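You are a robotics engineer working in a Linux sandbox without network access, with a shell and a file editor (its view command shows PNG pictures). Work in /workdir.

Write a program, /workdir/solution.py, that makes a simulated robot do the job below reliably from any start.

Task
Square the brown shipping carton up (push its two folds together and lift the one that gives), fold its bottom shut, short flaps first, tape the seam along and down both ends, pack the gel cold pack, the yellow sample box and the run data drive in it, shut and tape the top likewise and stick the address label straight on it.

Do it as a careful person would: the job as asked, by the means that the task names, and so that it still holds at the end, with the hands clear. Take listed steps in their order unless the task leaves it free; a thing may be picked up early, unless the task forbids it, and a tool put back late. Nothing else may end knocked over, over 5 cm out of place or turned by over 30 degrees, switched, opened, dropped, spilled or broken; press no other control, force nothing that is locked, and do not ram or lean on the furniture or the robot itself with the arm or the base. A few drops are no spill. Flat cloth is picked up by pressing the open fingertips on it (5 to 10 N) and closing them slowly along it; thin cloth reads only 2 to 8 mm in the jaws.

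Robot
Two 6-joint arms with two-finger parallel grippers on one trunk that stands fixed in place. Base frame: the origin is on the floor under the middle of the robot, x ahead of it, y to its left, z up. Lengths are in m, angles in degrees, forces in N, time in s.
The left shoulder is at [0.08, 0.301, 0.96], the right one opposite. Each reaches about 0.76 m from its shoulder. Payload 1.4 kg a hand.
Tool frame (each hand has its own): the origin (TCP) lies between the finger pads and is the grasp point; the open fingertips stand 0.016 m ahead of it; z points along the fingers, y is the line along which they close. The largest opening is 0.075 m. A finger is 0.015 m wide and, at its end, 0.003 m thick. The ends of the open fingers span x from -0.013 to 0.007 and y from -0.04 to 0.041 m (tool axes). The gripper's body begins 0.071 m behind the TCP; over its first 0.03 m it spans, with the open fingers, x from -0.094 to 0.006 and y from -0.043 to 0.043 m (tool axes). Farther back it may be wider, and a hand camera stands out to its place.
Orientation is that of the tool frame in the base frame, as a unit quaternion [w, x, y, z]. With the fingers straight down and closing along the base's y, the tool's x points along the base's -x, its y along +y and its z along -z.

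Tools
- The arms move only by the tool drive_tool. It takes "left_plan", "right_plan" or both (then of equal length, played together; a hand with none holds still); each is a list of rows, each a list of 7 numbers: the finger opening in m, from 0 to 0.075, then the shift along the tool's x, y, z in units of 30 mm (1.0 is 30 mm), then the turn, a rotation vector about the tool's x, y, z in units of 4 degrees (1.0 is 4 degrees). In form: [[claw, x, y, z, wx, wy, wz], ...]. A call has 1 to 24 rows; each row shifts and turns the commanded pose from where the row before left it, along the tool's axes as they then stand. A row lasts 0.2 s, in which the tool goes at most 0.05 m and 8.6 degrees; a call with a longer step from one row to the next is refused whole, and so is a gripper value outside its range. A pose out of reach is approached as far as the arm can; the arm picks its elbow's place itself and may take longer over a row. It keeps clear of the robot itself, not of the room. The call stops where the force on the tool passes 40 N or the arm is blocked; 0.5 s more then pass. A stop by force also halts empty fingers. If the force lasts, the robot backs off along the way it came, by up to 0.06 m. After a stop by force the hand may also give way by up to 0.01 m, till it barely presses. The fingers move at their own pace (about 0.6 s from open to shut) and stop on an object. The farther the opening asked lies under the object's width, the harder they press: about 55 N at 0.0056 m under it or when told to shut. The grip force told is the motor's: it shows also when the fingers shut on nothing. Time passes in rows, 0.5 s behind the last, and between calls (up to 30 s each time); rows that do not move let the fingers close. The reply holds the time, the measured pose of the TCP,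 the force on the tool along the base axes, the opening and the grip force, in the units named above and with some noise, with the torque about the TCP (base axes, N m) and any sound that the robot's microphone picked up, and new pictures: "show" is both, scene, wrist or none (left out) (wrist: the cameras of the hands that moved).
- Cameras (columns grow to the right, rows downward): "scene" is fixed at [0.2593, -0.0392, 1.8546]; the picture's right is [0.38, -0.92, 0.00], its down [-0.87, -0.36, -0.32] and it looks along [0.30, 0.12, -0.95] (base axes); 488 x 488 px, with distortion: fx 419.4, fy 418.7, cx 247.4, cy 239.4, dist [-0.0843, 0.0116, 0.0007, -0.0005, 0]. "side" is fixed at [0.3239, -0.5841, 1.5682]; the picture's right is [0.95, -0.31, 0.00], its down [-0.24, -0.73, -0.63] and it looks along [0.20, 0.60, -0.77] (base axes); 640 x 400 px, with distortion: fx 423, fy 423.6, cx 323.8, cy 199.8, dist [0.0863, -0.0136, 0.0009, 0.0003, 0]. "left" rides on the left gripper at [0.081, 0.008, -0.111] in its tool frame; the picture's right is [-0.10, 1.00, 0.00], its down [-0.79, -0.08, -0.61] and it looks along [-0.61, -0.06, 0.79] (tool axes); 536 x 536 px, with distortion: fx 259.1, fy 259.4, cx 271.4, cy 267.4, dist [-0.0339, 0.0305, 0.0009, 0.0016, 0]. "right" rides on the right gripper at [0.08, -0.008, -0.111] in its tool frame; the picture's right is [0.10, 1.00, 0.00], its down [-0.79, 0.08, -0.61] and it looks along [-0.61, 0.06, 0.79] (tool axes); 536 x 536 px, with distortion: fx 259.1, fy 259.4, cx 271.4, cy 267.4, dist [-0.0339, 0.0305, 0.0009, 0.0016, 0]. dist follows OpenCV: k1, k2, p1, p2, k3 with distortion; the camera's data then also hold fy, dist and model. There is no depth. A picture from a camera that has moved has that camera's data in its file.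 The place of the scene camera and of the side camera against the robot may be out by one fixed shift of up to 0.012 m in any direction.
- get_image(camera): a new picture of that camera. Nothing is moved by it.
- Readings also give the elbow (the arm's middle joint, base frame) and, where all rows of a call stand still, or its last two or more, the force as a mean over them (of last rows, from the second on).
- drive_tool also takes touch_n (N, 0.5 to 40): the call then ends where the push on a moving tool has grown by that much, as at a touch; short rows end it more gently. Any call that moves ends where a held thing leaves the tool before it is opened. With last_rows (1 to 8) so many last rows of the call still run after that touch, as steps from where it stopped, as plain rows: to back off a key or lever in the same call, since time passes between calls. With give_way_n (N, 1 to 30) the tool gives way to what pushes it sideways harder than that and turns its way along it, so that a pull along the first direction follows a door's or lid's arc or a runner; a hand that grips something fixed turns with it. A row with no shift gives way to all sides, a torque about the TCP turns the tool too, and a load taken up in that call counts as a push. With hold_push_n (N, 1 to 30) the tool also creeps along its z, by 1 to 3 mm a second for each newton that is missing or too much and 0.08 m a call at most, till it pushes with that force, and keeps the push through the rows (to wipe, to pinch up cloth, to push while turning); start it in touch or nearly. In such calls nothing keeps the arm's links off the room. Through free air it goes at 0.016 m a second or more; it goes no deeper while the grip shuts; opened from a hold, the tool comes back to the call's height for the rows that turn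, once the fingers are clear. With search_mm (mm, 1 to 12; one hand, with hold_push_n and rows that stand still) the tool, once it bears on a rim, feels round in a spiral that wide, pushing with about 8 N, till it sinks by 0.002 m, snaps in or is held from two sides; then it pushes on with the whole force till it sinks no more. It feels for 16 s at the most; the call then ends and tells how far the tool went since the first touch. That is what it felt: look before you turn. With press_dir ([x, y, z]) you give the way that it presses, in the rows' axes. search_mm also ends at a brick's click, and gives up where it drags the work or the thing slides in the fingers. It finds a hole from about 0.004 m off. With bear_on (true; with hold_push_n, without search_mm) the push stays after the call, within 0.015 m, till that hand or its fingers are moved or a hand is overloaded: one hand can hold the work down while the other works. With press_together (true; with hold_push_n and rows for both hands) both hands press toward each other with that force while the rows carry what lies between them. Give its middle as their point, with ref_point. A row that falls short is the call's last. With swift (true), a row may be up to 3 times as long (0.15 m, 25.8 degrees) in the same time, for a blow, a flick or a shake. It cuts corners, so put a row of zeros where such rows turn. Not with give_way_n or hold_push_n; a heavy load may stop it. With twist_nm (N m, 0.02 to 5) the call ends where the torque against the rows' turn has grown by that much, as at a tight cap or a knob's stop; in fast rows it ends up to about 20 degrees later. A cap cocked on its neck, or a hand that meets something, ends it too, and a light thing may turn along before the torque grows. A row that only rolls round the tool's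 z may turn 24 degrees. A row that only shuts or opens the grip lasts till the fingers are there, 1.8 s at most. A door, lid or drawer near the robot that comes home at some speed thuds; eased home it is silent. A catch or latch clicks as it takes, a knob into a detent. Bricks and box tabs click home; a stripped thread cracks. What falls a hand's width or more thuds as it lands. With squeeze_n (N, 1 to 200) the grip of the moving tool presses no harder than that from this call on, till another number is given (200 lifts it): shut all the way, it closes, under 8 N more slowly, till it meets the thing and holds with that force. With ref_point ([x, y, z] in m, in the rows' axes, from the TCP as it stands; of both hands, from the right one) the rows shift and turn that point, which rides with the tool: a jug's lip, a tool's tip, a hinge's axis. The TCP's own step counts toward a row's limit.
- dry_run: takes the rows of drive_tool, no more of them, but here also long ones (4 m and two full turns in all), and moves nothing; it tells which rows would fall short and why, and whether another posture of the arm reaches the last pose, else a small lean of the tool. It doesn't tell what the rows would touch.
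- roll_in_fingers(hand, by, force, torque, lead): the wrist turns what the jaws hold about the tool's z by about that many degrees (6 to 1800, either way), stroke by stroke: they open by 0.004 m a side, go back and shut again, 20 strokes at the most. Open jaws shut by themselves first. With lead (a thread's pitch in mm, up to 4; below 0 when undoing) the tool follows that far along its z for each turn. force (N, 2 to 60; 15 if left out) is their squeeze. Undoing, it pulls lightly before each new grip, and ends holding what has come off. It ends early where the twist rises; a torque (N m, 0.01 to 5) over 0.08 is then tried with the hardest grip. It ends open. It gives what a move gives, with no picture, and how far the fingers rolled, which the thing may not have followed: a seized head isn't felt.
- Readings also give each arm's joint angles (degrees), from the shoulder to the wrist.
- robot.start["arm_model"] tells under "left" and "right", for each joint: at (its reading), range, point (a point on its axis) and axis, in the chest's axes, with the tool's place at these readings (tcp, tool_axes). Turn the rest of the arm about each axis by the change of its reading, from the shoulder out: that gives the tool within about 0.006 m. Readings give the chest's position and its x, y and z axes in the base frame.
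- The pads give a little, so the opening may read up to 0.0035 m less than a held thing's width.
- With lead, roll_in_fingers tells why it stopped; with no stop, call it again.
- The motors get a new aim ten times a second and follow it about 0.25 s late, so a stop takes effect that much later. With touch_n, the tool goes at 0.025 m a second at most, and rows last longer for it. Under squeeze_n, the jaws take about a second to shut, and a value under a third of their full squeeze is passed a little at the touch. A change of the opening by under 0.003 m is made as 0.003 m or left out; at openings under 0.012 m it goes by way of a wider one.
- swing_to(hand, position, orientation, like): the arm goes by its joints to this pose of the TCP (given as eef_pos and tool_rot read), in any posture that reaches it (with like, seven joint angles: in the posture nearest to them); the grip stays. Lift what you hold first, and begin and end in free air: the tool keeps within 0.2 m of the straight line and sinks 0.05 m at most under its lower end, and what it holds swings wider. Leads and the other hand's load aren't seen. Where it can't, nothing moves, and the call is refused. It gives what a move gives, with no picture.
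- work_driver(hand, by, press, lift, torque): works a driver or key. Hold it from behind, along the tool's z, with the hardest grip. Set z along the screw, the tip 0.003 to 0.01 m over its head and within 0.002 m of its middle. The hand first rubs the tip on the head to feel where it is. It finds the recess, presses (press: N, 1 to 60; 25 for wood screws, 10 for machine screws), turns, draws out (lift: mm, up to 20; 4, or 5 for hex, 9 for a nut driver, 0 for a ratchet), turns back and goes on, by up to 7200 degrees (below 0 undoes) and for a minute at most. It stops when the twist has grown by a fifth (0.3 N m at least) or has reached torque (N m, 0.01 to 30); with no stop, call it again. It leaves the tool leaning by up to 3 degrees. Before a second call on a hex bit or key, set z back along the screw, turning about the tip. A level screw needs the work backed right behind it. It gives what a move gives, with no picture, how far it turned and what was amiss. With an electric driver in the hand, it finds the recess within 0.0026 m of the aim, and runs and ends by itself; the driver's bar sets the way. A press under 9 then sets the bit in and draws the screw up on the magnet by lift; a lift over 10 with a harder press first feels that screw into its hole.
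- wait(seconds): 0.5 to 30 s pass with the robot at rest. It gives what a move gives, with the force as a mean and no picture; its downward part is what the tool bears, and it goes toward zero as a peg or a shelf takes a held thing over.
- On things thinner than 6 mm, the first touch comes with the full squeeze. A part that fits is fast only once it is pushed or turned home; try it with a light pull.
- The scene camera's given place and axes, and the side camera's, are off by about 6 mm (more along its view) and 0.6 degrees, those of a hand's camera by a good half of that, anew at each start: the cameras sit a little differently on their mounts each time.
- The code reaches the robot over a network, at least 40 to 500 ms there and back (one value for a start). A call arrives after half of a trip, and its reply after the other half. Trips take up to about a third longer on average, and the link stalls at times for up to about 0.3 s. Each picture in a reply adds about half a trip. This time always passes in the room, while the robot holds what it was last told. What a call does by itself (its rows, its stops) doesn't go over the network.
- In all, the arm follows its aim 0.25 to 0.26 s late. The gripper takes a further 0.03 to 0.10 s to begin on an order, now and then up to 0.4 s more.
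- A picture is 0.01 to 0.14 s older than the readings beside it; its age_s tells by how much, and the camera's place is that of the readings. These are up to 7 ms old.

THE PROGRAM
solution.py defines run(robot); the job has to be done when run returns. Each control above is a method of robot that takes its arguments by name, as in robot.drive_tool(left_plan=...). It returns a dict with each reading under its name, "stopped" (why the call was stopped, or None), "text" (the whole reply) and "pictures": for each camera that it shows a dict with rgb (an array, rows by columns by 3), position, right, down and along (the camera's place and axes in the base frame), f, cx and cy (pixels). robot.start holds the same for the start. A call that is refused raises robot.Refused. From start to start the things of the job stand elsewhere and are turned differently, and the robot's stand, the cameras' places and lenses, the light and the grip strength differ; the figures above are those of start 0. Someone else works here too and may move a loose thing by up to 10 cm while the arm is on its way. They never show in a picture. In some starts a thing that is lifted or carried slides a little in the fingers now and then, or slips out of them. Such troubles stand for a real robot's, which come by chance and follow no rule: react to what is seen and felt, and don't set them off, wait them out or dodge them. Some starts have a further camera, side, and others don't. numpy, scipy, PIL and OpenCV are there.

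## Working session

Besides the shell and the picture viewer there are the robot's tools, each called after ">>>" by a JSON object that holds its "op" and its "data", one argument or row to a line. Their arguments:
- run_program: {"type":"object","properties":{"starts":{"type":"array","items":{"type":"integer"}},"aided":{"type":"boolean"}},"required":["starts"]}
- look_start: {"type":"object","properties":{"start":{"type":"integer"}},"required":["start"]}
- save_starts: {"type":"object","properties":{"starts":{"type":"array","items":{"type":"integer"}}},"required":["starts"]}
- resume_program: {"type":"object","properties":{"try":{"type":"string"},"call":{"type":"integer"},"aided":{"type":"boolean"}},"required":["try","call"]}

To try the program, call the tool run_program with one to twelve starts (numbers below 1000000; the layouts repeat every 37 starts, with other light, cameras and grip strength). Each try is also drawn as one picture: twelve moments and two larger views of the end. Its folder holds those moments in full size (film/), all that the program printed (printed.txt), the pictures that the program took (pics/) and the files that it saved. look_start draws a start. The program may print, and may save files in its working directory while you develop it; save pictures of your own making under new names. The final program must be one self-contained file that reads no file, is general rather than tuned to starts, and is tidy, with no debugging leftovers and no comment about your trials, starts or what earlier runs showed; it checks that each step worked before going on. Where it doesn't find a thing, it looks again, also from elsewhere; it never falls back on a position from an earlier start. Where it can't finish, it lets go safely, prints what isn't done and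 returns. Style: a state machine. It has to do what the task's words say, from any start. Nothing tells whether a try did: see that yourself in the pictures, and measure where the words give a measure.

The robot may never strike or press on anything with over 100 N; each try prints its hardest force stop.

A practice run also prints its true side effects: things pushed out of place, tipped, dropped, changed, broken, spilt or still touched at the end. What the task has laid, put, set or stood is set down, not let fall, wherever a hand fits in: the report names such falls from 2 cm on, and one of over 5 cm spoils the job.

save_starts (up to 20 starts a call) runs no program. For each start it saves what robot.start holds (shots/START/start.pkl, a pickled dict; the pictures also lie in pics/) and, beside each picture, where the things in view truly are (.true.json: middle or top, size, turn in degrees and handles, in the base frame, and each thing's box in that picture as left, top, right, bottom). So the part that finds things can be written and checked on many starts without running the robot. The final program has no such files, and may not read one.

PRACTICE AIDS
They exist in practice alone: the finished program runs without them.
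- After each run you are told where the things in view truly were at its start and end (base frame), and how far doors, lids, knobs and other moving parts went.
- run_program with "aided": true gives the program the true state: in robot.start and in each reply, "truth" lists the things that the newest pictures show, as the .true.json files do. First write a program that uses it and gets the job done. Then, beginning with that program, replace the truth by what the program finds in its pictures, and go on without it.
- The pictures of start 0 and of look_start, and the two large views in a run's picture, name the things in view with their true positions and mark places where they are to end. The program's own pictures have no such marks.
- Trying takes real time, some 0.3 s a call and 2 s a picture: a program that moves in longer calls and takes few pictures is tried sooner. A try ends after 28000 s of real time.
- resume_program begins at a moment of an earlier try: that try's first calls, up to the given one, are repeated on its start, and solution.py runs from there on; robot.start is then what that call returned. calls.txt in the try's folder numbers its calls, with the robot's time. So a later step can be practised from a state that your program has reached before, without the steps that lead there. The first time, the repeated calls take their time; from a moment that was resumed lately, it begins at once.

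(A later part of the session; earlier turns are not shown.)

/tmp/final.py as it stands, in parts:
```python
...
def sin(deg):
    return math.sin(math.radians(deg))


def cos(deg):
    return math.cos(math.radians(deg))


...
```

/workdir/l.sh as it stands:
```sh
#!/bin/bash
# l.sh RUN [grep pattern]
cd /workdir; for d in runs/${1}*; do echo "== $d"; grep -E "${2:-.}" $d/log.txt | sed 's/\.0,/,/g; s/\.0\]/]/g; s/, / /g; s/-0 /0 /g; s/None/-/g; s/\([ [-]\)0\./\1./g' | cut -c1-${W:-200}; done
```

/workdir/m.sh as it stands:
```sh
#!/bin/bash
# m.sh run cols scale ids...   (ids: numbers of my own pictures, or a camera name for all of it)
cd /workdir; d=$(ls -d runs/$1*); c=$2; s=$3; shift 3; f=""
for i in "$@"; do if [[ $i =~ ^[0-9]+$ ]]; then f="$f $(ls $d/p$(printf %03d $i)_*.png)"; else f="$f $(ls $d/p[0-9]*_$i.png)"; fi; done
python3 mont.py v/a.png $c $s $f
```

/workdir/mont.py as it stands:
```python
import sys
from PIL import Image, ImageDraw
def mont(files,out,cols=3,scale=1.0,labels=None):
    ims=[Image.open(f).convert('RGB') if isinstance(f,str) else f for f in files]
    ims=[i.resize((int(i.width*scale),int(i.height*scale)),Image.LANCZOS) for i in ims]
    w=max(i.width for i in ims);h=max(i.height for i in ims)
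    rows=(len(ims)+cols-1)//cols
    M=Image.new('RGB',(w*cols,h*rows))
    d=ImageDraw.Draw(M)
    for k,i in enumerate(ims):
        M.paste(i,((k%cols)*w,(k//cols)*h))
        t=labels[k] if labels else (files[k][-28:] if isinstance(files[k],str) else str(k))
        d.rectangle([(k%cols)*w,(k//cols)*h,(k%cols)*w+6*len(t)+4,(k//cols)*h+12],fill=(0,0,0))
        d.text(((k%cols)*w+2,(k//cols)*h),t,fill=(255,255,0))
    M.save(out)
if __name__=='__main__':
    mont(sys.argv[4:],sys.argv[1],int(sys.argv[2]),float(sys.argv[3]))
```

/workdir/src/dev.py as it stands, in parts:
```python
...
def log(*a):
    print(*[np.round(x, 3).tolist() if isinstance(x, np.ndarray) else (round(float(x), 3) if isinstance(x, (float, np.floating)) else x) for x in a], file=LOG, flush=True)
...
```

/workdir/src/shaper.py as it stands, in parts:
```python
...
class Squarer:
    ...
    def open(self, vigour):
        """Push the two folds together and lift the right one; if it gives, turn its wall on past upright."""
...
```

View /workdir/v/a.png

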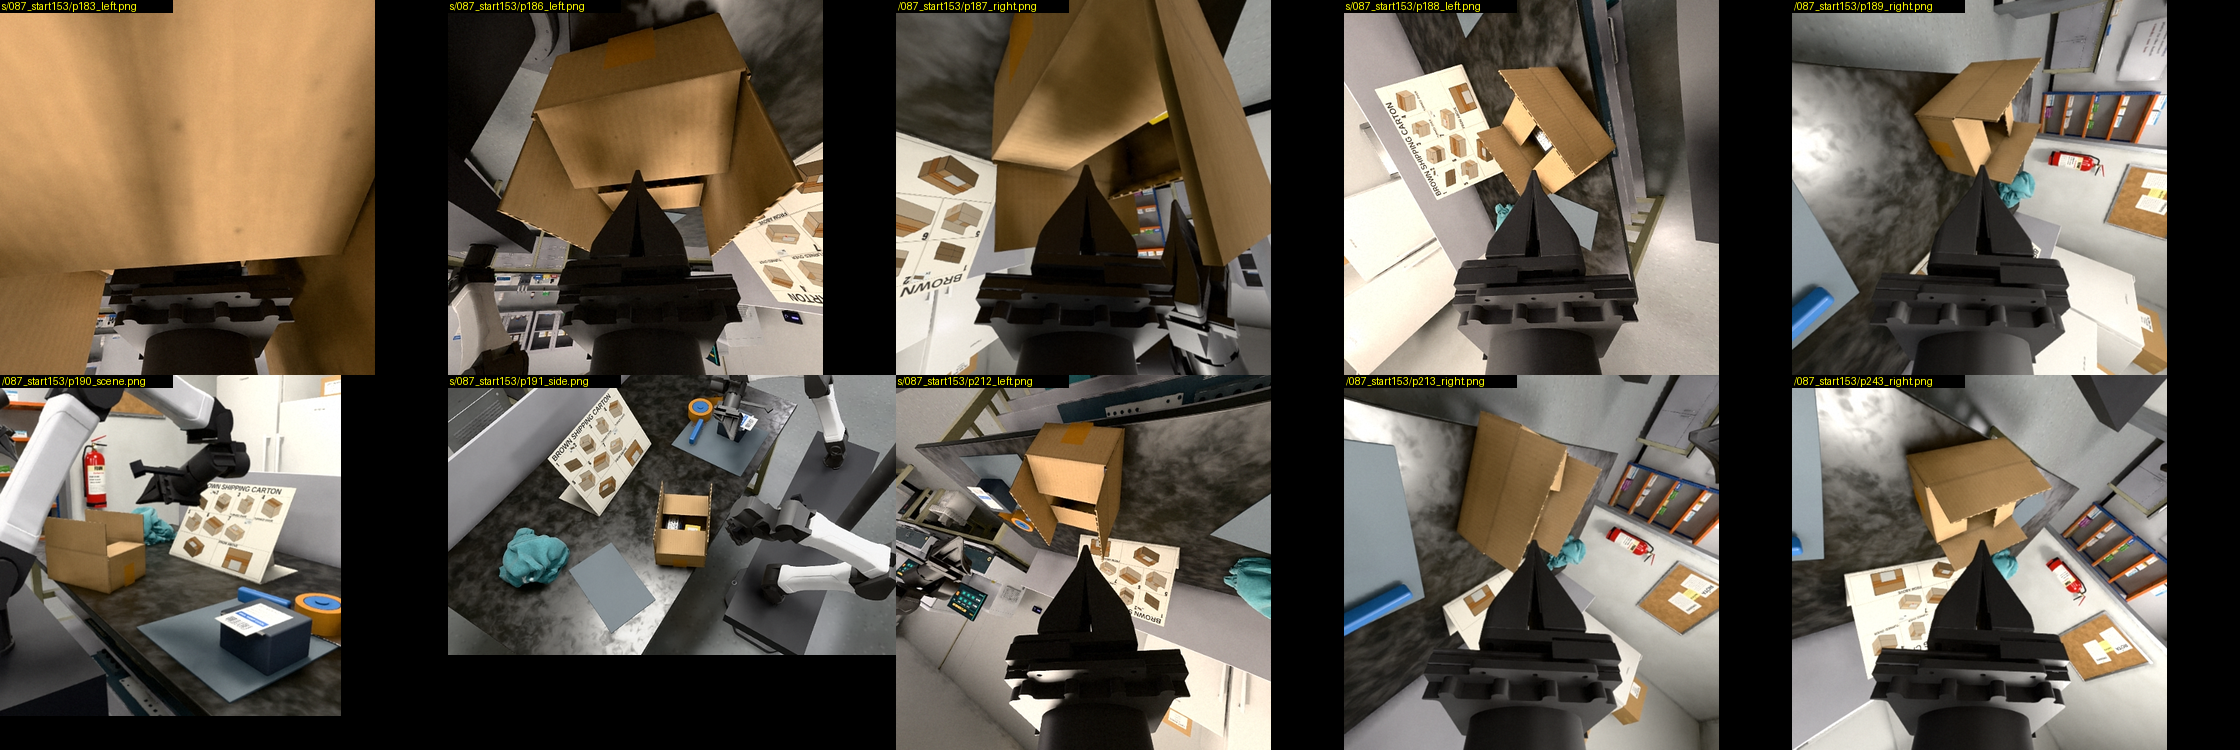

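```bash
cd /workdir && for d in runs/07[6-9]* runs/08[0-7]*; do [ -f $d/log.txt ] || continue; python3 - $d <<'E'
import sys,re
import numpy as np
d=sys.argv[1]; L=open(d+'/log.txt').read().split('\n'); o=[]
num=lambda s:[float(x) for x in re.findall(r'-?\d+\.?\d*',s)]
for k,l in enumerate(L):
    if l.startswith('pick'): p=num(l.split('[')[1])[0]
    if l.startswith('item') and num(l.split('tcp')[1])[2]>150: v=num(l.split('[')[1]); o.append('%s p%.1f %d,%d,y%d'%(l[5:8],p,v[0],v[1],v[3]))
    if l.startswith('upper'): o.append('U%d'%(1000*num(l)[0]))
    if l.startswith('reached') and o and max(num(l))>110:
        a=[x for x in L[:k] if x.startswith('SEE')][-1]; b=[x for x in L[k:] if x.startswith('SEE')]
        if b:
            A,B=(np.array(num(x.split('[')[1])[:3]) for x in (a,b[0])); h=np.radians(A[2]); dd=(B-A)[:2]*1000
            o.append('R%d/%d d%d,%d t%s'%(*num(l),dd@(np.cos(h),np.sin(h)),dd@(-np.sin(h),np.cos(h)),','.join(b[0].split(' t [')[-1].split(', ')[:2])[:9]))
if o: print(d[5:8],d[14:],' | '.join(o))
E
done; cat src/things.py | sed -n 38,99p; cat src/see.py | sed -n 1,75p
```

```text
077 43 gel p0.0 35,-6,y0 | yel p0.2 -39,4,y1 | run p0.2 36,13,y0 | R111/162 d-3,-9 t66,92 | R158/116 d0,1 t90,92
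077 49 gel p0.0 33,-4,y0 | yel p0.0 -39,3,y-1 | run p0.0 32,11,y-1 | R110/158 d0,-1 t62,93 | R159/116 d0,0 t89,93
080 38 gel p0.0 36,-8,y1 | yel p0.0 -37,-3,y0
080 40 gel p0.2 33,-4,y-1 | yel p0.2 -37,3,y-1 | run p0.2 35,10,y-1 | R109/163 d-1,-2 t63,97 | R155/119 d0,0 t88,97
080 82 gel p0.0 34,-8,y0 | yel p0.0 -38,-4,y0 | run p0.0 33,9,y0 | R117/159 d-1,-15 t70,83 | R156/119 d0,-2 t91,83
080 83 gel p-0.2 30,-10,y-1 | yel p0.0 -39,0,y0 | run p0.0 32,12,y0 | R75/118 d0,-1 t43,69 | R116/154 d0,-6 t68,85 | R211/112 d1,31 t103,85
080 85 yel p0.0 -35,-5,y-1 | run p0.0 38,-1,y0 | gel p0.0 40,4,y0 | R109/147 d1,-13 t68,75 | R157/117 d0,-4 t93,75
080 88 gel p0.0 32,-3,y0 | yel p0.0 -38,2,y-2 | run p0.0 31,15,y1 | R111/156 d0,0 t64,94 | R157/119 d1,-1 t89,94
080 94 run p0.0 32,-5,y0
081 106 gel p0.0 35,-6,y-1 | yel p0.0 -40,6,y0 | run p0.0 32,15,y0 | U16 | R111/151 d0,2 t64,86 | R161/115 d0,0 t93,86
081 127 gel p0.5 35,-6,y0 | yel p0.0 -36,2,y0 | run p0.0 32,12,y1 | U10 | R114/161 d2,-13 t68,85 | R156/119 d1,2 t88,85
081 132 yel p0.0 -40,2,y-1 | run p0.0 32,-7,y0 | gel p0.0 32,12,y0 | U13 | R108/160 d0,-1 t62,94 | R159/122 d0,0 t90,94
081 134 gel p0.0 32,-5,y-3 | yel p0.0 -36,2,y1 | run p0.0 32,10,y0 | U8 | R109/158 d-1,-10 t65,88 | R156/116 d0,0 t88,88
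081 136 gel p0.0 35,-5,y0 | yel p0.0 -37,1,y0 | run p0.0 39,13,y0 | U14 | R114/161 d0,0 t65,95 | R152/118 d0,0 t89,95
081 144 gel p0.0 34,-7,y0 | yel p0.0 -38,2,y0 | run p0.0 35,13,y0 | U12 | R111/168 d3,-21 t67,86 | R157/121 d0,-1 t89,86
081 38 gel p0.0 36,-8,y0 | yel p0.0 -38,-6,y2 | run p0.0 36,9,y0 | U7 | R117/163 d-2,-7 t67,88 | R156/118 d0,0 t88,88
081 85 yel p0.0 -34,-3,y1 | run p0.0 39,-4,y-1 | gel p0.0 41,4,y-1 | U4 | R106/137 d0,0 t62,75 | R114/160 d0,0 t65,92 | R160/119 d0,4 t87,92
081 88 gel p0.0 32,-3,y0 | yel p0.0 -37,3,y-1 | run p0.0 33,16,y0 | U15 | R114/162 d0,0 t64,95 | R157/118 d-1,1 t89,95
081 94 yel p0.0 -36,4,y0 | run p0.0 37,1,y-1 | gel p0.0 33,12,y0 | U12 | R112/160 d2,-3 t64,93 | R156/119 d0,2 t86,93
087 150 gel p0.2 33,-3,y0 | yel p0.3 -37,12,y-2 | run p0.5 38,19,y0 | U18 | R117/164 d-2,0 t65,93 | R158/107 d0,31 t85,93
087 153 gel p0.0 32,-3,y0 | yel p-0.5 -35,13,y-4 | run p0.8 32,23,y-1 | U26 | R118/162 d0,-4 t67,91 | R165/108 d1,30 t76,91 | R114/154 d0,-2 t76,91
087 154 gel p0.0 34,-39,y-2 | yel p0.2 -37,2,y0 | run p0.2 34,42,y-1 | U41 | R112/160 d0,-16 t69,85 | R157/118 d0,-6 t92,84
087 156 gel p0.0 37,-4,y1 | yel p0.0 -35,0,y1 | run p0.0 33,15,y1 | U12 | R119/158 d0,0 t66,90 | R155/118 d-1,-1 t86,90
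087 161 gel p0.0 35,-5,y0 | yel p0.0 -36,-1,y-1 | run p0.0 39,10,y0 | U10 | R114/157 d-1,4 t62,92 | R156/117 d0,0 t86,92
087 163 gel p0.3 38,0,y0 | yel p0.2 -40,6,y2 | run p0.2 34,11,y0 | U10 | R114/159 d0,1 t65,93 | R157/116 d0,0 t91,93
087 165 gel p0.0 35,-1,y-1 | yel p0.0 -35,5,y-1 | run p0.0 34,13,y-1 | U12 | R117/163 d0,0 t65,93 | R159/116 d0,2 t91,93
087 166 gel p0.0 32,-4,y-1 | yel p0.0 -38,-1,y-1 | run p0.0 33,13,y0 | U11 | R115/158 d-1,-1 t64,90 | R158/116 d0,0 t88,90
087 170 gel p0.0 33,-4,y0 | yel p0.0 -39,6,y0 | run p0.0 34,12,y0 | U15 | R112/164 d-1,-5 t64,92 | R159/115 d0,0 t89,92
    panels[..., 2] = 0.0137 - 0.035 * np.maximum(panels[..., 1] + 0.05, 0)
    marks = [("lit card", around(rectangle(-0.12, 0.12, -0.275, 0.105, 0.012), 8)),
             ("lit card", around(rectangle(-0.06, 0.06, -0.2, 0.03, 0.012))),
             ("plain", around(rectangle(-0.16, 0.16, -0.31, 0.14, 0.005), 8))]
    return Thing(marks, [("lit card", panels)], (0.03, 12), 0.6)


def labelled_block(name, foot, ground):
    colour, (length, width, top) = SHADES[name], SIZES[name] + foot * UP
    marks = [(colour, around(plate(length - 0.014, width - 0.01, top))), ("white", around(plate(0.62 * length, 0.028, top), 3)),
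             (ground, around(plate(length + 0.04, width + 0.025, BOARD), 3))]
    parts = [("white", plate(0.71 * length, 0.0375, top + 0.001)), (colour, solid(plate(length - 0.004, width - 0.002, top), foot))]
    return Thing(marks, parts, (0.012, 20), 0.5)


def tape_gun():
    """The frame lies under the middle of the handle, with x toward the nose."""
    hub, handle = disc(0.13, 0.027, 0.0595, 0.0375), rectangle(-0.059, 0.069, -0.01, 0.01, 0.0505)
    marks = [("blue", around(disc(0.13, 0.027, 0.059, 0.027))), ("orange", around(disc(0.13, 0.027, 0.058, 0.046))),
             ("blue", around(rectangle(-0.05, 0.06, -0.004, 0.004, 0.05)))]
    return Thing(marks, [("blue", hub), ("blue", solid(handle, 0.019))], (0.015, 12), 0.42)


def address_label(height, ground):
    marks = [("white", around(rectangle(0.012, 0.05, -0.032, 0.032, height))), ("white", around(plate(0.107, 0.069, height))),
             ("blue", around(rectangle(-0.009, 0.001, -0.028, 0.028, height))),
             (ground, around(rectangle(-0.015, 0.07, -0.048, 0.048, height))[:12])]
    return Thing(marks, [("white", plate(0.114, 0.076, height))], (0.01, 15), 0.45)


def laid_label(sign):
    """The label on the shut carton, known only by the side that lies off the glossy tape."""
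    label = address_label(0.105, "card")
    return label._replace(marks=[(colour, points[sign * points[:, 1] > -0.012]) for colour, points in label.marks])


def leaflet():
    """The frame lies at the middle of the foot of the printed face, which leans back along x."""
    def face(inset):
        height = np.array([inset, 0.265 - inset, 0.265 - inset, inset])
        return np.column_stack([height * LEAN, vec(-1, -1, 1, 1) * (0.21 - inset), height])[None]

    marks = [("paper", around(face(0.008), 6)), ("dark", around(rectangle(-0.02, -0.008, -0.23, 0.23, 0), 6))]
    return Thing(marks, [("paper", face(0))], (0.015, 6), 0.5)


BOARD, LABEL_HEIGHT, LEAN = 0.005, 0.081, 0.54
SIZES = {"gel cold pack": vec(0.115, 0.056, 0.024), "yellow sample box": vec(0.085, 0.056, 0.04),
         "run data drive": vec(0.11, 0.054, 0.018)}
SHADES = dict(zip(SIZES, ("blue", "yellow", "dark")))
THINGS = {name: labelled_block(name, BOARD, "grey") for name in SIZES}
THINGS.update({"flat carton": flat_carton(), "tape gun": tape_gun(), "leaflet": leaflet(),
               "address label": address_label(LABEL_HEIGHT, "dark")})

# Blocks (middle, size) that fill each thing, in its frame.
BULK = {name: [((0, 0, BOARD + size[2] / 2), size)] for name, size in SIZES.items()}
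BULK["tool board"] = [((0.055, 0.075, 0), (0.34, 0.29, 2 * BOARD))]
BULK["goods board"] = [((0, 0, 0), (0.18, 0.28, 2 * BOARD))]
BULK["tape gun"] = [((0.005, 0, 0.034), (0.13, 0.024, 0.035)), ((0.13, 0.027, 0.034), (0.1, 0.1, 0.058)),
                    ((0.21, -0.02, 0.034), (0.08, 0.05, 0.058))]
BULK["address label"] = [((0.026, 0, 0.042), (0.12, 0.12, 0.078)), ((0, 0, LABEL_HEIGHT), (0.114, 0.076, 0.002))]
BULK["leaflet"] = [((0.1 + 0.012 * i, 0, 0.022 + 0.044 * i), (0.19 - 0.024 * i, 0.42, 0.044)) for i in range(6)]


def on_table(x):
    return pose((x[0], x[1], TABLE), rz(x[2]))


def frames(spots):
    return poses(spots * (1, 1, 0) + TABLE * UP, spins(2, spots[:, 2]))


def spot(T):
    return vec(T[0, 3], T[1, 3], heading(T[:3, 0]))


def showing(views, colour, points):
    """For each point, how much of a colour the pictures show there, and how many of them show the point."""
    total = count = 0
    for view in views:
        uv, seen = view.project(points)
        total, count = total + seen * view.like(colour)[view.index(uv)], count + seen
    return (total + 0.1) / (count + 0.3), count


def search(views, marks, centre, span, grain):
    """The spot on the table within a span round a centre where a thing's marks best meet their colours."""
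    random, grain = np.random.default_rng(0), vec(grain[0], *grain)
    X = centre + span * random.uniform(-1, 1, (int(np.prod(2 * np.asarray(span) / grain + 1)) + 100, 3))
    for shrink in (0.7, 0.5, 0.3, 0.15, 0.07, 0):
        R, places = spins(2, X[:, 2]).transpose(0, 2, 1), X[:, None] * (1, 1, 0) + TABLE * UP
        shares = [showing(views, colour, points @ R + places)[0].mean(1) for colour, points in marks]
        score = np.exp(np.log(shares).mean(0))
        best = X[np.argsort(-score)[:30]]
        X = np.vstack([best, np.repeat(best, 12, 0) + random.normal(0, shrink, (360, 3)) * np.minimum(grain, span)])
    return best[0], score.max()


def outline(polygons, count=8):
    """Samples along the sides of polygons: for each the point, one a little along and one a little inside."""
    sides = (np.roll(polygons, -1, 1) - polygons)[:, :, None]
    count = max(1, 4 * count // polygons.shape[1])
    p = polygons[:, :, None] + sides * ((np.arange(count) + 0.5) / count)[:, None]
    return np.stack([p, p + 0.01 * sides, p + 0.01 * (polygons.mean(1)[:, None, None] - p)], 3).reshape(-1, 3, 3)


def find_edges(view, T, colour, polygons, reach):
    """Where a colour ends near the silhouette of polygons: which samples, their pixels, normals and weights."""
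    uv, seen = view.project(outline(polygons), T)
    normal = (uv[:, 1] - uv[:, 0])[:, ::-1] * (1, -1)
    normal *= -np.sign(((uv[:, 2] - uv[:, 0]) * normal).sum(1, keepdims=True))
    normal /= np.linalg.norm(normal, axis=1, keepdims=True) + 1e-9
    which = np.flatnonzero(seen[:, 0] & ~view.cover(polygons, T)[view.index(uv[:, 0] + 2.2 * normal)])
    uv, normal, t = uv[which, 0], normal[which], np.arange(-reach - 3, reach + 4)
    if not len(which):
        return which, uv, normal, np.zeros(0)
    grid = (uv[:, None] + normal[:, None] * t[:, None]).astype(np.float32)
    strip = cv2.remap(view.rgb, grid[..., 0], grid[..., 1], cv2.INTER_LINEAR, borderMode=cv2.BORDER_REPLICATE)
    like, slope = likeness(strip, colour), np.linalg.norm(np.gradient(strip.astype(float), axis=1), axis=2)
    contrast = np.maximum((like[:, :-6] + like[:, 1:-5]) / 2 - np.minimum(like[:, 5:-1], like[:, 6:]), 0)
    score = contrast * slope[:, 3:-3] * np.exp(-0.7 * (t[3:-3] / reach) ** 2) * view.clear[view.index(grid[:, 6:])]
    rows, best = np.arange(len(uv)), score.argmax(1)
    before, peak, after = (slope[rows, best + k] for k in (2, 3, 4))
    shift = best - reach + np.clip((after - before) / (2 * np.maximum(2 * peak - before - after, 1e-3)), -1, 1)
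    weight = (contrast[rows, best] > 0.25) * np.clip(score[rows, best] / 8 - 0.2, 0, 1)
    return which, uv + normal * shift[:, None], normal, weight


def fit_edges(scene, x, spread, reaches):
    """Bend unknowns, each within about its spread, till silhouettes lie on the pictures' edges.

    scene(x) lists (view, its pose, colour, polygons). Gives the unknowns, the doubt left in each, and the share of
    the visible silhouettes that lies on an edge.
    """
    middle, spread = np.array(x, float), np.asarray(spread, float)
    x = middle.copy()
Traceback (most recent call last):
  File "<stdin>", line 10, in <module>
IndexError: list index out of range
```

```bash
cd /workdir && cat src/taper.py
```

```text
# In the frame of the gun's handle: balls that fill the gun, its roller, and two ways to hold it. The hand reaches
# the gun where it lies only the natural way, and can point it down only when holding it the other way round.
GUN_BALLS = np.array([(-0.045, 0, 0, 0.022), (0, 0, 0, 0.02), (0.05, 0, 0, 0.025), (0.19, -0.008, 0, 0.032),
                      (0.228, -0.028, 0.011, 0.019), (0.228, -0.028, -0.011, 0.019)]
                     + [(0.13 + 0.025 * cos(a), 0.027 + 0.025 * sin(a), 0, 0.033) for a in range(0, 360, 72)])
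ROLLER, ROLLER_RADIUS = vec(0.236, -0.033, 0), 0.012
NATURAL = pose((0.012, 0, -0.008), axes((0, 0, -1), (-1, 0, 0)))
REVERSED = pose((0.03, 0, -0.008), axes((0, 0, -1), (1, 0, 0)))


class Gun:
    """Takes the tape gun up and lays it down with the right hand."""

    LEANS = (0, 7, -7, 14, -14, 20, -20)
    MIDDLE = pose((0.094, 0.017, 0))
    SWERVES = ((0, 0), (0.02, -10), (0.03, -18), (0.03, 15))

    def __init__(self, bench):
        self.bench, self.arms, self.room = bench, bench.arms, bench.room
        self.home, self.park, self.returns = None, None, 0

    @staticmethod
    def hold(F, grasp, lean):
        return F @ pose((0, 0, 0.034 + abs(sin(lean)) * (0.08 if lean < 0 else 0.03)), rx(lean)) @ grasp

    def ratings(self, F, grasp):
        """For each lean of the hand, how well it gets at the gun in each of these frames."""
        stacks = [[pose(z * UP) @ self.hold(F, grasp, lean) for z in (0, 0.07)] for lean in self.LEANS]
        return np.array([rate(self.room, "right", stack, 0.05, touch=(), skip=("table", "tape gun", "tool board")) - abs(lean) / 60
                         for stack, lean in zip(stacks, self.LEANS)])

    def find_park(self):
        """A place at the tool board, far from the work, where the gun can be held both ways."""
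        board = self.bench.places["tool board"]
        spots = grid(np.arange(-0.132, 0.21, 0.012), np.arange(-0.07, 0.22, 0.012), np.r_[-110:-35:6, 50:125:6])
        shape = np.array([(x + r * cos(a), y + r * sin(a), 0) for x, y, _, r in GUN_BALLS for a in range(0, 360, 60)])
        left = (shape @ spins(2, spots[:, 2]).transpose(0, 2, 1))[..., 1].max(1) + spots[:, 1]
        costs = 4 * np.maximum(left - 0.2, 0) + 0.45 * (spots[:, 0] < -0.001)
        spots = np.array([spot(board @ F) for F in frames(spots)])
        value = np.min([self.ratings(frames(spots), grasp).max(0) for grasp in (NATURAL, REVERSED)], 0)
        value = np.minimum(value, self.bench.floor_room(spots, shape, 0, ("tape gun", "tool board")) / 0.02)
        best = np.argmax(value - costs)
        log('park', spots[best], value[best], left[best]) #D
        self.home, self.park = self.bench.places["tape gun"], on_table(spots[best])

    def take(self, grasp):
        arms, F = self.arms, self.bench.places["tape gun"]
        ratings = self.ratings(F[None], grasp)
        needs(ratings.max(), "take the tape gun")
        T = F @ pose((0, 0, 0.034), rx(self.LEANS[ratings.argmax()])) @ grasp
        arms.claw["right"] = 0.05
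        self.bench.approach({"right": moved(T, 0.07 * UP)}, "tape gun")
        arms.settle({"right": moved(T, 0.045 * UP)})
        arms.settle({"right": T})
        if grasp is REVERSED:
            grasp = grasp @ pose(self.seen_shift(inv(F @ pose(0.034 * UP)) @ T, (0.008, 0.008, 0.008, 0.5, 0.5, 0.5))[:3] * (-1, 0, -1))
        arms.grip("right", 0.0, squeeze_n=200)
        log('gun width', arms.width('right')) #D
        if not 0.016 < arms.width("right") < 0.03:
            arms.grip("right", 0.05)
            raise Again("the tape gun wasn't gripped")
        self.note_grasp(grasp)
        arms.move({"right": moved(T, 0.08 * UP)}, 0.012)

    def in_hand(self):
        return "right" in self.bench.held

    def grasp(self):
        return inv(self.bench.held["right"][1]) if self.in_hand() else REVERSED

    def note_grasp(self, grasp):
        self.bench.take_up("right", "tape gun", inv(grasp), GUN_BALLS, 4.3, (0.11, 0.005, 0), ROLLER)

    def seen_shift(self, grasp, spread):
        """How far the gun is off a grasp, by the hub of its roll; the hand sees this only the other way round."""
        view, T, (colour, hub) = self.bench.eyes.look("right")[0], self.arms.at("right"), THINGS["tape gun"].parts[0]
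        hub = apply(inv(grasp), hub - 0.034 * UP)
        x, _, share = fit_edges(lambda x: [(view, view.T, colour, apply(T @ nudge(x), hub))],
                                np.zeros(6), spread, (60, 40, 25, 12, 6, 4, 3))
        if np.abs(x / vec(.002, .002, .002, 1, 1, 1)).max() > 1 or share < 0.9: log('gun shift', (x[:3] * 1000).round(), x[3:].round(1), share) #D
        return x * (share > 0.55)

    def measure(self):
        """See how the gun has slid and swung in the fingers."""
        self.arms.carry("right")
        self.note_grasp(self.grasp() @ inv(nudge(self.seen_shift(self.grasp(), (0.008, 0.001, 0.002, 0.5, 6, 0.5)))))

    def lay(self, F):
        """Lay the gun down in a frame on the table; if it lies elsewhere, it is taken up first."""
        if not self.in_hand():
            ends = np.array([self.bench.places["tape gun"], F])
            self.take(max((NATURAL, REVERSED), key=lambda grasp: self.ratings(ends, grasp).max(0).min()))
        arms, grasp = self.arms, self.grasp()
        T = self.hold(F, grasp, self.LEANS[self.ratings(F[None], grasp).argmax()])
        arms.go({"right": moved(T, 0.08 * UP)}, 0.7)
        arms.move({"right": moved(T, 0.025 * UP)}, 0.012)
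        if arms.at("right")[2, 3] > T[2, 3] + 0.042:
            raise Again("something lies under the tape gun")
        arms.settle({"right": moved(T, 0.025 * UP)}, 0.005)
        arms.move({"right": moved(T, -0.004 * UP)}, 0.006)
        self.bench.let_go("right", 0.05)
        self.bench.note("tape gun", F)
        arms.move({"right": moved(arms.at("right"), 0.07 * UP)})

    def put_back(self):
        """True if the gun then lies where it was first taken from. It swerves a little if the feeder is in the way."""
        if self.home is None:
            return True
        if not self.in_hand():
            self.bench.sight("tape gun", "right")
        places = [self.home @ self.MIDDLE @ pose((0, y, 0), rz(turn)) @ inv(self.MIDDLE) for y, turn in self.SWERVES]
        gaps = [self.room.distance(apply(F, GUN_BALLS[:, :3] + 0.034 * UP), ("table", "tool board", "tape gun")).min() for F in places]
        places = [F for F, gap in zip(places, gaps) if gap >= min(0.04, max(gaps))]
        F, self.returns = places[self.returns % len(places)], self.returns + 1
        self.lay(F)
        x, y, turn = spot(inv(self.home @ self.MIDDLE) @ self.bench.sight("tape gun", "right") @ self.MIDDLE)
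        log('gun back', x, y, turn, np.array(gaps)) #D
        return math.hypot(x, y) < 0.04 and abs(turn) < 25


class Taper:
    """Lays one strip from the right end wall over the seam and down the left one, the left hand holding the carton."""

    WALL, DOWN, PRESS = END + ROLLER_RADIUS, -0.058, 5.0
    FIRST = [(tilt, 0) for tilt in (-30, -18, -7)]
    LAST = [(60, 0), (54, 0), (54, 6), (54, 12)]
    RISE = [(-WALL - 0.015, DOWN), (-WALL, 0.014), (-0.05, 0.012)]
    FALL = [(0.12, 0.012), (WALL + 0.005, 0.014), (WALL, DOWN)]
    HEARD = {"right end": 2, "seam": 7, "left end": 2}

    def __init__(self, bench, gun):
        self.bench, self.arms, self.room, self.gun = bench, bench.arms, bench.room, gun
        self.rips, self.misses = Counter(), 0

    def gun_at(self, B, y, z, tilt, skew):
        """The tool pose that has the roller so far along the seam and so high over the top; after a miss, a little aside."""
        x = (0, 0.007, -0.007)[self.misses % 3]
        return B @ pose((x, y, TOP + z), ry(skew) @ rx(-tilt) @ axes((-1, 0, 0), (0, 0, -1))) @ pose(-ROLLER) @ self.gun.grasp()

    @staticmethod
    def seam(first, last):
        """The roller's way over most of the top, while the gun swings from its first lean to its last."""
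        return [(-0.06 + 0.178 * t, 0.012, *(first + (last * (1, 0.5) - first) * t)) for t in np.linspace(0, 1, 7)]

    def armed(self):
        """The room as it is with the gun in the hand."""
        room = self.room.empty_handed()
        room.drop("tape gun", "carton")
        room.load["right"] = np.column_stack([apply(inv(self.gun.grasp()), GUN_BALLS[:, :3]), GUN_BALLS[:, 3]])
        return room

    def reach(self, B, path, leans):
        """For each way to lean the gun, how well it follows a path in each of these frames of the carton."""
        return np.array([rate(self.armed(), "right", [self.gun_at(B, *point, *lean) for point in path], 0.022, skip=("table",)) - 0.05 * i
                         for i, lean in enumerate(leans)])

    def limits(self, spots):
        B = frames(spots) @ pose(self.bench.carton.HEIGHT * UP)
        return np.minimum(self.reach(B, self.RISE, self.FIRST).max(0), self.reach(B, self.FALL, self.LAST).max(0))

    def plan(self, box):
        """Rating, the gun's leans at both ends, the left hand's pose on both flaps, and its touch beside the seam."""
        room, B, box = self.armed(), box.frame, box._replace(angles=(90,) * 4)
        values, leans, guns = [], [], []
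        for path, options in ((self.RISE, self.FIRST), (self.FALL, self.LAST)):
            ratings = self.reach(B[None], path, options)
            values.append(ratings.max())
            leans.append(np.array(options[ratings.argmax()], float))
            guns.append([room.posed("right", self.gun_at(B, *point, *leans[-1]), 0.022) for point in path])
        options = grid((0.08, 0.05, 0.02), range(-15, 61, 15), (-20, 0, 20), (0, 180))
        clamps = np.array([B @ tip_at((0, y, TOP + 0.003), aim(yaw - 90, pitch, roll)) for y, pitch, yaw, roll in options])
        ratings = rate(room, "left", [pose(0.09 * UP) @ clamps, clamps, clamps], 0.07, [box.blocks()] * 3, guns[0])
        clamp = np.argmax(ratings + options[:, 0] - np.abs(options[:, 1] - 15) / 400 - np.abs(options[:, 2]) / 200)
        stay = box.touch(vec(0.066, 0.015, TOP), UP)
        passing = [room.posed("right", self.gun_at(B, *point), 0.022) for point in self.seam(*leans)[:5:2]]
        R, value, _ = candidates(room, "left", [stay] * 6, clamps[clamp][:3, :3], cornered, guns[1] + passing)
        return min(*values, ratings[clamp], value[0]), leans, clamps[clamp], (stay, R[0])

    def tape(self):
        arms, box, B = self.arms, self.bench.carton, self.bench.carton.frame
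        value, (first, last), clamp, (stay, R) = self.plan(box)
        needs(value, "tape the carton")
        along, self.rips = B[:3, 1], Counter()
        arms.claw["left"] = 0.07
        self.bench.approach({"left": moved(clamp, 0.09 * UP), "right": self.gun_at(B, -self.WALL - 0.025, self.DOWN, *first)})
        self.shut(clamp)
        self.bench.note_carton(box._replace(angles=(90,) * 4))
        self.gun.measure()
        self.skip([(-self.WALL - 0.012, self.DOWN, *first)])
        self.roll("right end", [(-self.WALL, z, *first) for z in (self.DOWN, -0.035, -0.012)], along)
        self.skip([(-self.WALL - 0.004, 0.0, *first), (-self.WALL - 0.002, 0.017, *first), (-0.114, 0.017, *first)])
        self.roll("seam", [(y, 0.012, *first) for y in (-0.114, -0.09, -0.06)], -UP)
        arms.move({"left": [clamp, moved(clamp, 0.04 * UP)]})
        arms.claw["left"] = 0.0
        arms.go({"left": stay.off(0.025).pose(R)}, 0.7)
        arms.move({"left": [stay.pose(R), stay.pressed(R, 8)]}, 0.01)
        self.roll("seam", self.seam(first, last), -UP)
        self.skip([(0.125, 0.017, *last), (self.WALL + 0.005, 0.012, *last), (self.WALL + 0.005, -0.012, *last)])
        arms.move({"left": (stay.pose(R), 2.5 * along - 17 * UP)}, 0.01)
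        self.roll("left end", [(self.WALL, z, *last) for z in (-0.012, -0.035, self.DOWN)], -along)
        arms.move({"right": self.gun_at(B, self.WALL + 0.02, self.DOWN, *last)}, 0.01)
        arms.move({"left": [stay.pose(R), stay.off(0.04).pose(R)]}, 0.012)
        log('rips', dict(self.rips), *DEV.pop('roll'), first, last) #D

    def holds(self):
        """Whether tape is seen on each face; on one that can't be seen, it must have been heard to run off the roll."""
        bench, box = self.bench, self.bench.carton
        for side in SIDES:
            if not shows_tape(bench.views, box, side + " end"):
                bench.views += bench.look_at(apply(box.frame, TAPED[side + " end"][1]), [side], 0.3, 35 - 45 * SIGN[side], 25)
        seen = {face: shows_tape(bench.views, box, face) for face in TAPED}
        log('tape seen', *[(shows_tape(bench.views, box, face), shows_tape.last)[1] for face in TAPED]) #D
        taped = all(self.rips[face] >= self.HEARD[face] if seen[face] is None else seen[face] for face in TAPED)
        self.misses += not taped
        return taped

    def shut(self, clamp):
        """Press both long flaps down with the open fingers of the left hand."""
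        for height in (0.07, 0.05, 0.035, 0.02, 0.005, -0.006, -0.006, -0.006):
            self.arms.follow({"left": moved(clamp, height * UP)}, 22)
            self.bench.peek(height, height < 0) #D
        if self.arms.left_over({"left": clamp})["left"][2] < -0.015:
            self.arms.move({"left": moved(clamp, 0.09 * UP)})
            raise Again("the long flaps wouldn't shut")

    def roll(self, face, path, way):
        """Press the roller on a face and run it along a path."""
        arms, B, steer = self.arms, self.bench.carton.frame, 0.0
        self.gun.measure()
        DEV.setdefault('roll', []).append('|') #D
        for point in [path[0], *path, path[-1]]:
            arms.heard.clear()
            T = self.gun_at(B, *point)
            astray = arms.push({"right": moved(T, steer * B[:3, 0])}, {"right": way}, self.PRESS, self.PRESS)["right"]
            steer = np.clip(steer + 0.5 * arms.left_over({"right": T})["right"] @ B[:3, 0], -0.012, 0.012)
            DEV.setdefault('roll', []).append('%d/%d%s' % (astray * 1000, arms.left_over({"right": T})["right"] @ B[:3, 0] * -1000, '*' * ' '.join(arms.heard).count('rip') + '!' * ' '.join(arms.heard).count('snap'))) #D
            self.rips[face] += any("rip" in sound for sound in arms.heard)
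            if abs(astray) > 0.025:
                arms.move({"right": moved(T, -0.03 * way), "left": moved(arms.at("left"), 0.07 * UP)})
                raise Again("the tape gun missed the carton")
            self.bench.peek('roll %.3f %.3f %d: %d' % (*point[:3], len(arms.heard))) #D
        arms.push({"right": moved(T, steer * B[:3, 0])}, {"right": way}, 0, 0)

    def skip(self, path):
        """Take the roller along a path without pressing."""
        stages = [self.gun_at(self.bench.carton.frame, *point) for point in path]
        self.arms.move({"right": stages}, 0.01)
        self.arms.settle({"right": stages[-1]}, 0.004, 1)
        self.bench.peek('skip %.3f %.3f' % path[-1][:2]) #D
```

```bash
cd /workdir && W=200 ./l.sh 087_start167 | sed -n '/STATE long_flaps/,$p' | grep -v "^glance\|^find\|^rating" | cut -c1-170
```

```text
STATE long_flaps #150 sim 257 real 436 cpu 10
station [.46 -.04 57] .899
SEE p69 Inverted [.461 -.039 58.505] [1 93 1 97] .8 sk -2 | in [.457 -.04 .921 59] tilt 90 wall 88 b [92 93 -1 -1] t [0 - 1 0]
reached [90.132 85.393]
SEE p77 Inverted [.461 -.04 59.06] [52 90 49 97] .82 sk -4 | in [.457 -.04 .921 59] tilt 90 wall 88 b [90 92 49 51] t [0 - 1 1]
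STATE long_flaps #194 sim 317 real 530 cpu 14
station [.46 -.04 60] .95
STATE take_gun #194 sim 317 real 531 cpu 15
park [.532 -.393 -88.999] 1.0 .081
gun width .022
STATE take_gun #216 sim 352 real 586 cpu 17
gun shift [2 1 -1] [0 0 0] 1.0
gun width .022
STATE tape #232 sim 371 real 609 cpu 18
gun shift [1 0 -0] [0 1.2 -.1] 1.0
  >>#275 ['heard: rip rip']
rips {'right end': 2 'seam': 8 'left end': 3} | -4/-4 -5/-2 -6/0* -5/0* -5/0 | -2/-2* -3/0 -2/4 -2/0* -1/0 | -1/-2 -1/0 -1/1** 0/-1* 0/-2* 0/0* 0/2* 0/0* 0/0 | -5/-9* -7/
STATE park_gun #294 sim 451 real 767 cpu 19
  >>#295 ['heard: snap']
SEE p104 Inverted [.46 -.04 59.544] [87 84 86 84] .79 sk -3 | in [.459 -.038 .921 59] tilt 90 wall 88 b [90 92 90 90] t [0 - 1 1]
tape seen [1 1 1 .8 1] [1] [.75 .55]
STATE long_flaps #310 sim 484 real 814 cpu 20
station [.46 -.04 60] .95
STATE take_gun #310 sim 484 real 815 cpu 21
gun shift [-3 -3 3] [0 0 -0] 1.0
gun width .022
STATE tape #324 sim 503 real 840 cpu 21
gun shift [2 -1 -0] [-.1 1.5 -.3] 1.0
!! again the tape gun missed the carton
STATE recover #373 sim 567 real 963 cpu 22
SEE p124 Inverted [.465 -.044 59.419] [87 84 86 83] .82 sk -3 | in [.462 -.041 .921 59] tilt 90 wall 88 b [90 92 90 90]
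STATE tape #378 sim 570 real 971 cpu 22
  >>#380 ['heard: snap']
gun shift [3 0 -0] [0 -1 .1] 1.0
!! again the tape gun missed the carton
STATE recover #429 sim 640 real 1106 cpu 24
SEE p136 Inverted [.468 -.047 60.376] [87 84 86 84] .82 sk -3 | in [.466 -.044 .921 60] tilt 90 wall 88 b [90 91 90 90]
STATE tape #434 sim 643 real 1113 cpu 24
  >>#436 ['heard: snap']
!! again the tape gun missed the carton
STATE recover #483 sim 711 real 1246 cpu 25
SEE p148 Inverted [.472 -.051 60.68] [88 85 87 83] .81 sk -3 | in [.471 -.048 .921 60] tilt 90 wall 88 b [90 91 90 90]
STATE tape #488 sim 714 real 1254 cpu 25
  >>#490 ['heard: snap']
!! again the tape gun missed the carton
STATE recover #537 sim 782 real 1400 cpu 27
SEE p160 Inverted [.475 -.053 61.12] [88 84 86 83] .81 sk -3 | in [.474 -.051 .921 60] tilt 90 wall 88 b [90 91 90 90]
STATE tape #542 sim 785 real 1408 cpu 27
END tape #542 real 1408
```

```bash
cd /workdir && W=260 ./l.sh 087 'rips' | grep -v == | sed 's/.*|//' | tr '\n' ';'; echo; sed -n '365,375p' runs/087_start167/calls.txt; ./m.sh 087_start167 4 0.8 101 102 103 104 105 121 123 157; ls runs/087_start167/film
```

```text
 -6/-3* -8/3 -7/5* -7/3* -7/2 [-7 0] [60 0]; -7/-4* -9/3 -8/9* -8/5**! -8/3 [-7 0] [54 6]; -4/-5* -6/3 -5/6* -5/1* -5/1 [-30 0] [60 0]; -2/-8* -4/1 -3/1* -3/1* -2/1 [-30 0] [60 0]; -4/-5* -6/0 -6/4* -6/3*! -5/0 [-30 0] [54 0]; -6/-6* -7/3 -7/4* -7/2* -7/1 [-30 0] [60 0]; -6/-5 -7/2* -7/6* -7/2**! -7/2 [-18 0] [54 6]; -7/-7* -10/3 -9/6* -8/1* -8/1 [-30 0] [60 0; -3/-2* -4/3 -4/3* -3/0**! -4/0 [-30 0] [54 12]; -4/-5* -6/1 -6/4* -5/4* -5/2 [-30 0] [60 0]; -5/-7* -6/1 -6/6* -6/3**! -6/0 [-30 0] [54 6]; -4/-5* -5/1 -5/4* -5/2* -5/1 [-30 0] [54 0]; -2/0 -1/0 0/0* 0/-1* 0/0* 0/0* -1/2*; -7/-7* -8/2 -8/5* -7/3* -7/1 [-30 0] [60 0]; -7/-8* -9/0 -8/6*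 -8/5**! -8/2 [-30 0] [54 6]; -5/-9* -7/2 -7/6* -6/3* -6/1 [-18 0] [60 0]; -5/-2* -6/2 -6/5* -5/4* -5/3 [-7 0] [54 12];
365 551.6 s drive_tool
366 553.9 s drive_tool
367 555.9 s drive_tool
368 558.0 s drive_tool
369 560.1 s drive_tool
370 562.2 s drive_tool
371 564.1 s drive_tool
372 565.2 s drive_tool
373 567.1 s drive_tool
374 568.1 s drive_tool
375 570.1 s drive_tool
00_0s.png
01_51s.png
02_96s.png
03_157s.png
04_222s.png
05_311s.png
06_378s.png
07_468s.png
08_511s.png
09_615s.png
10_715s.png
11_786s.png
```

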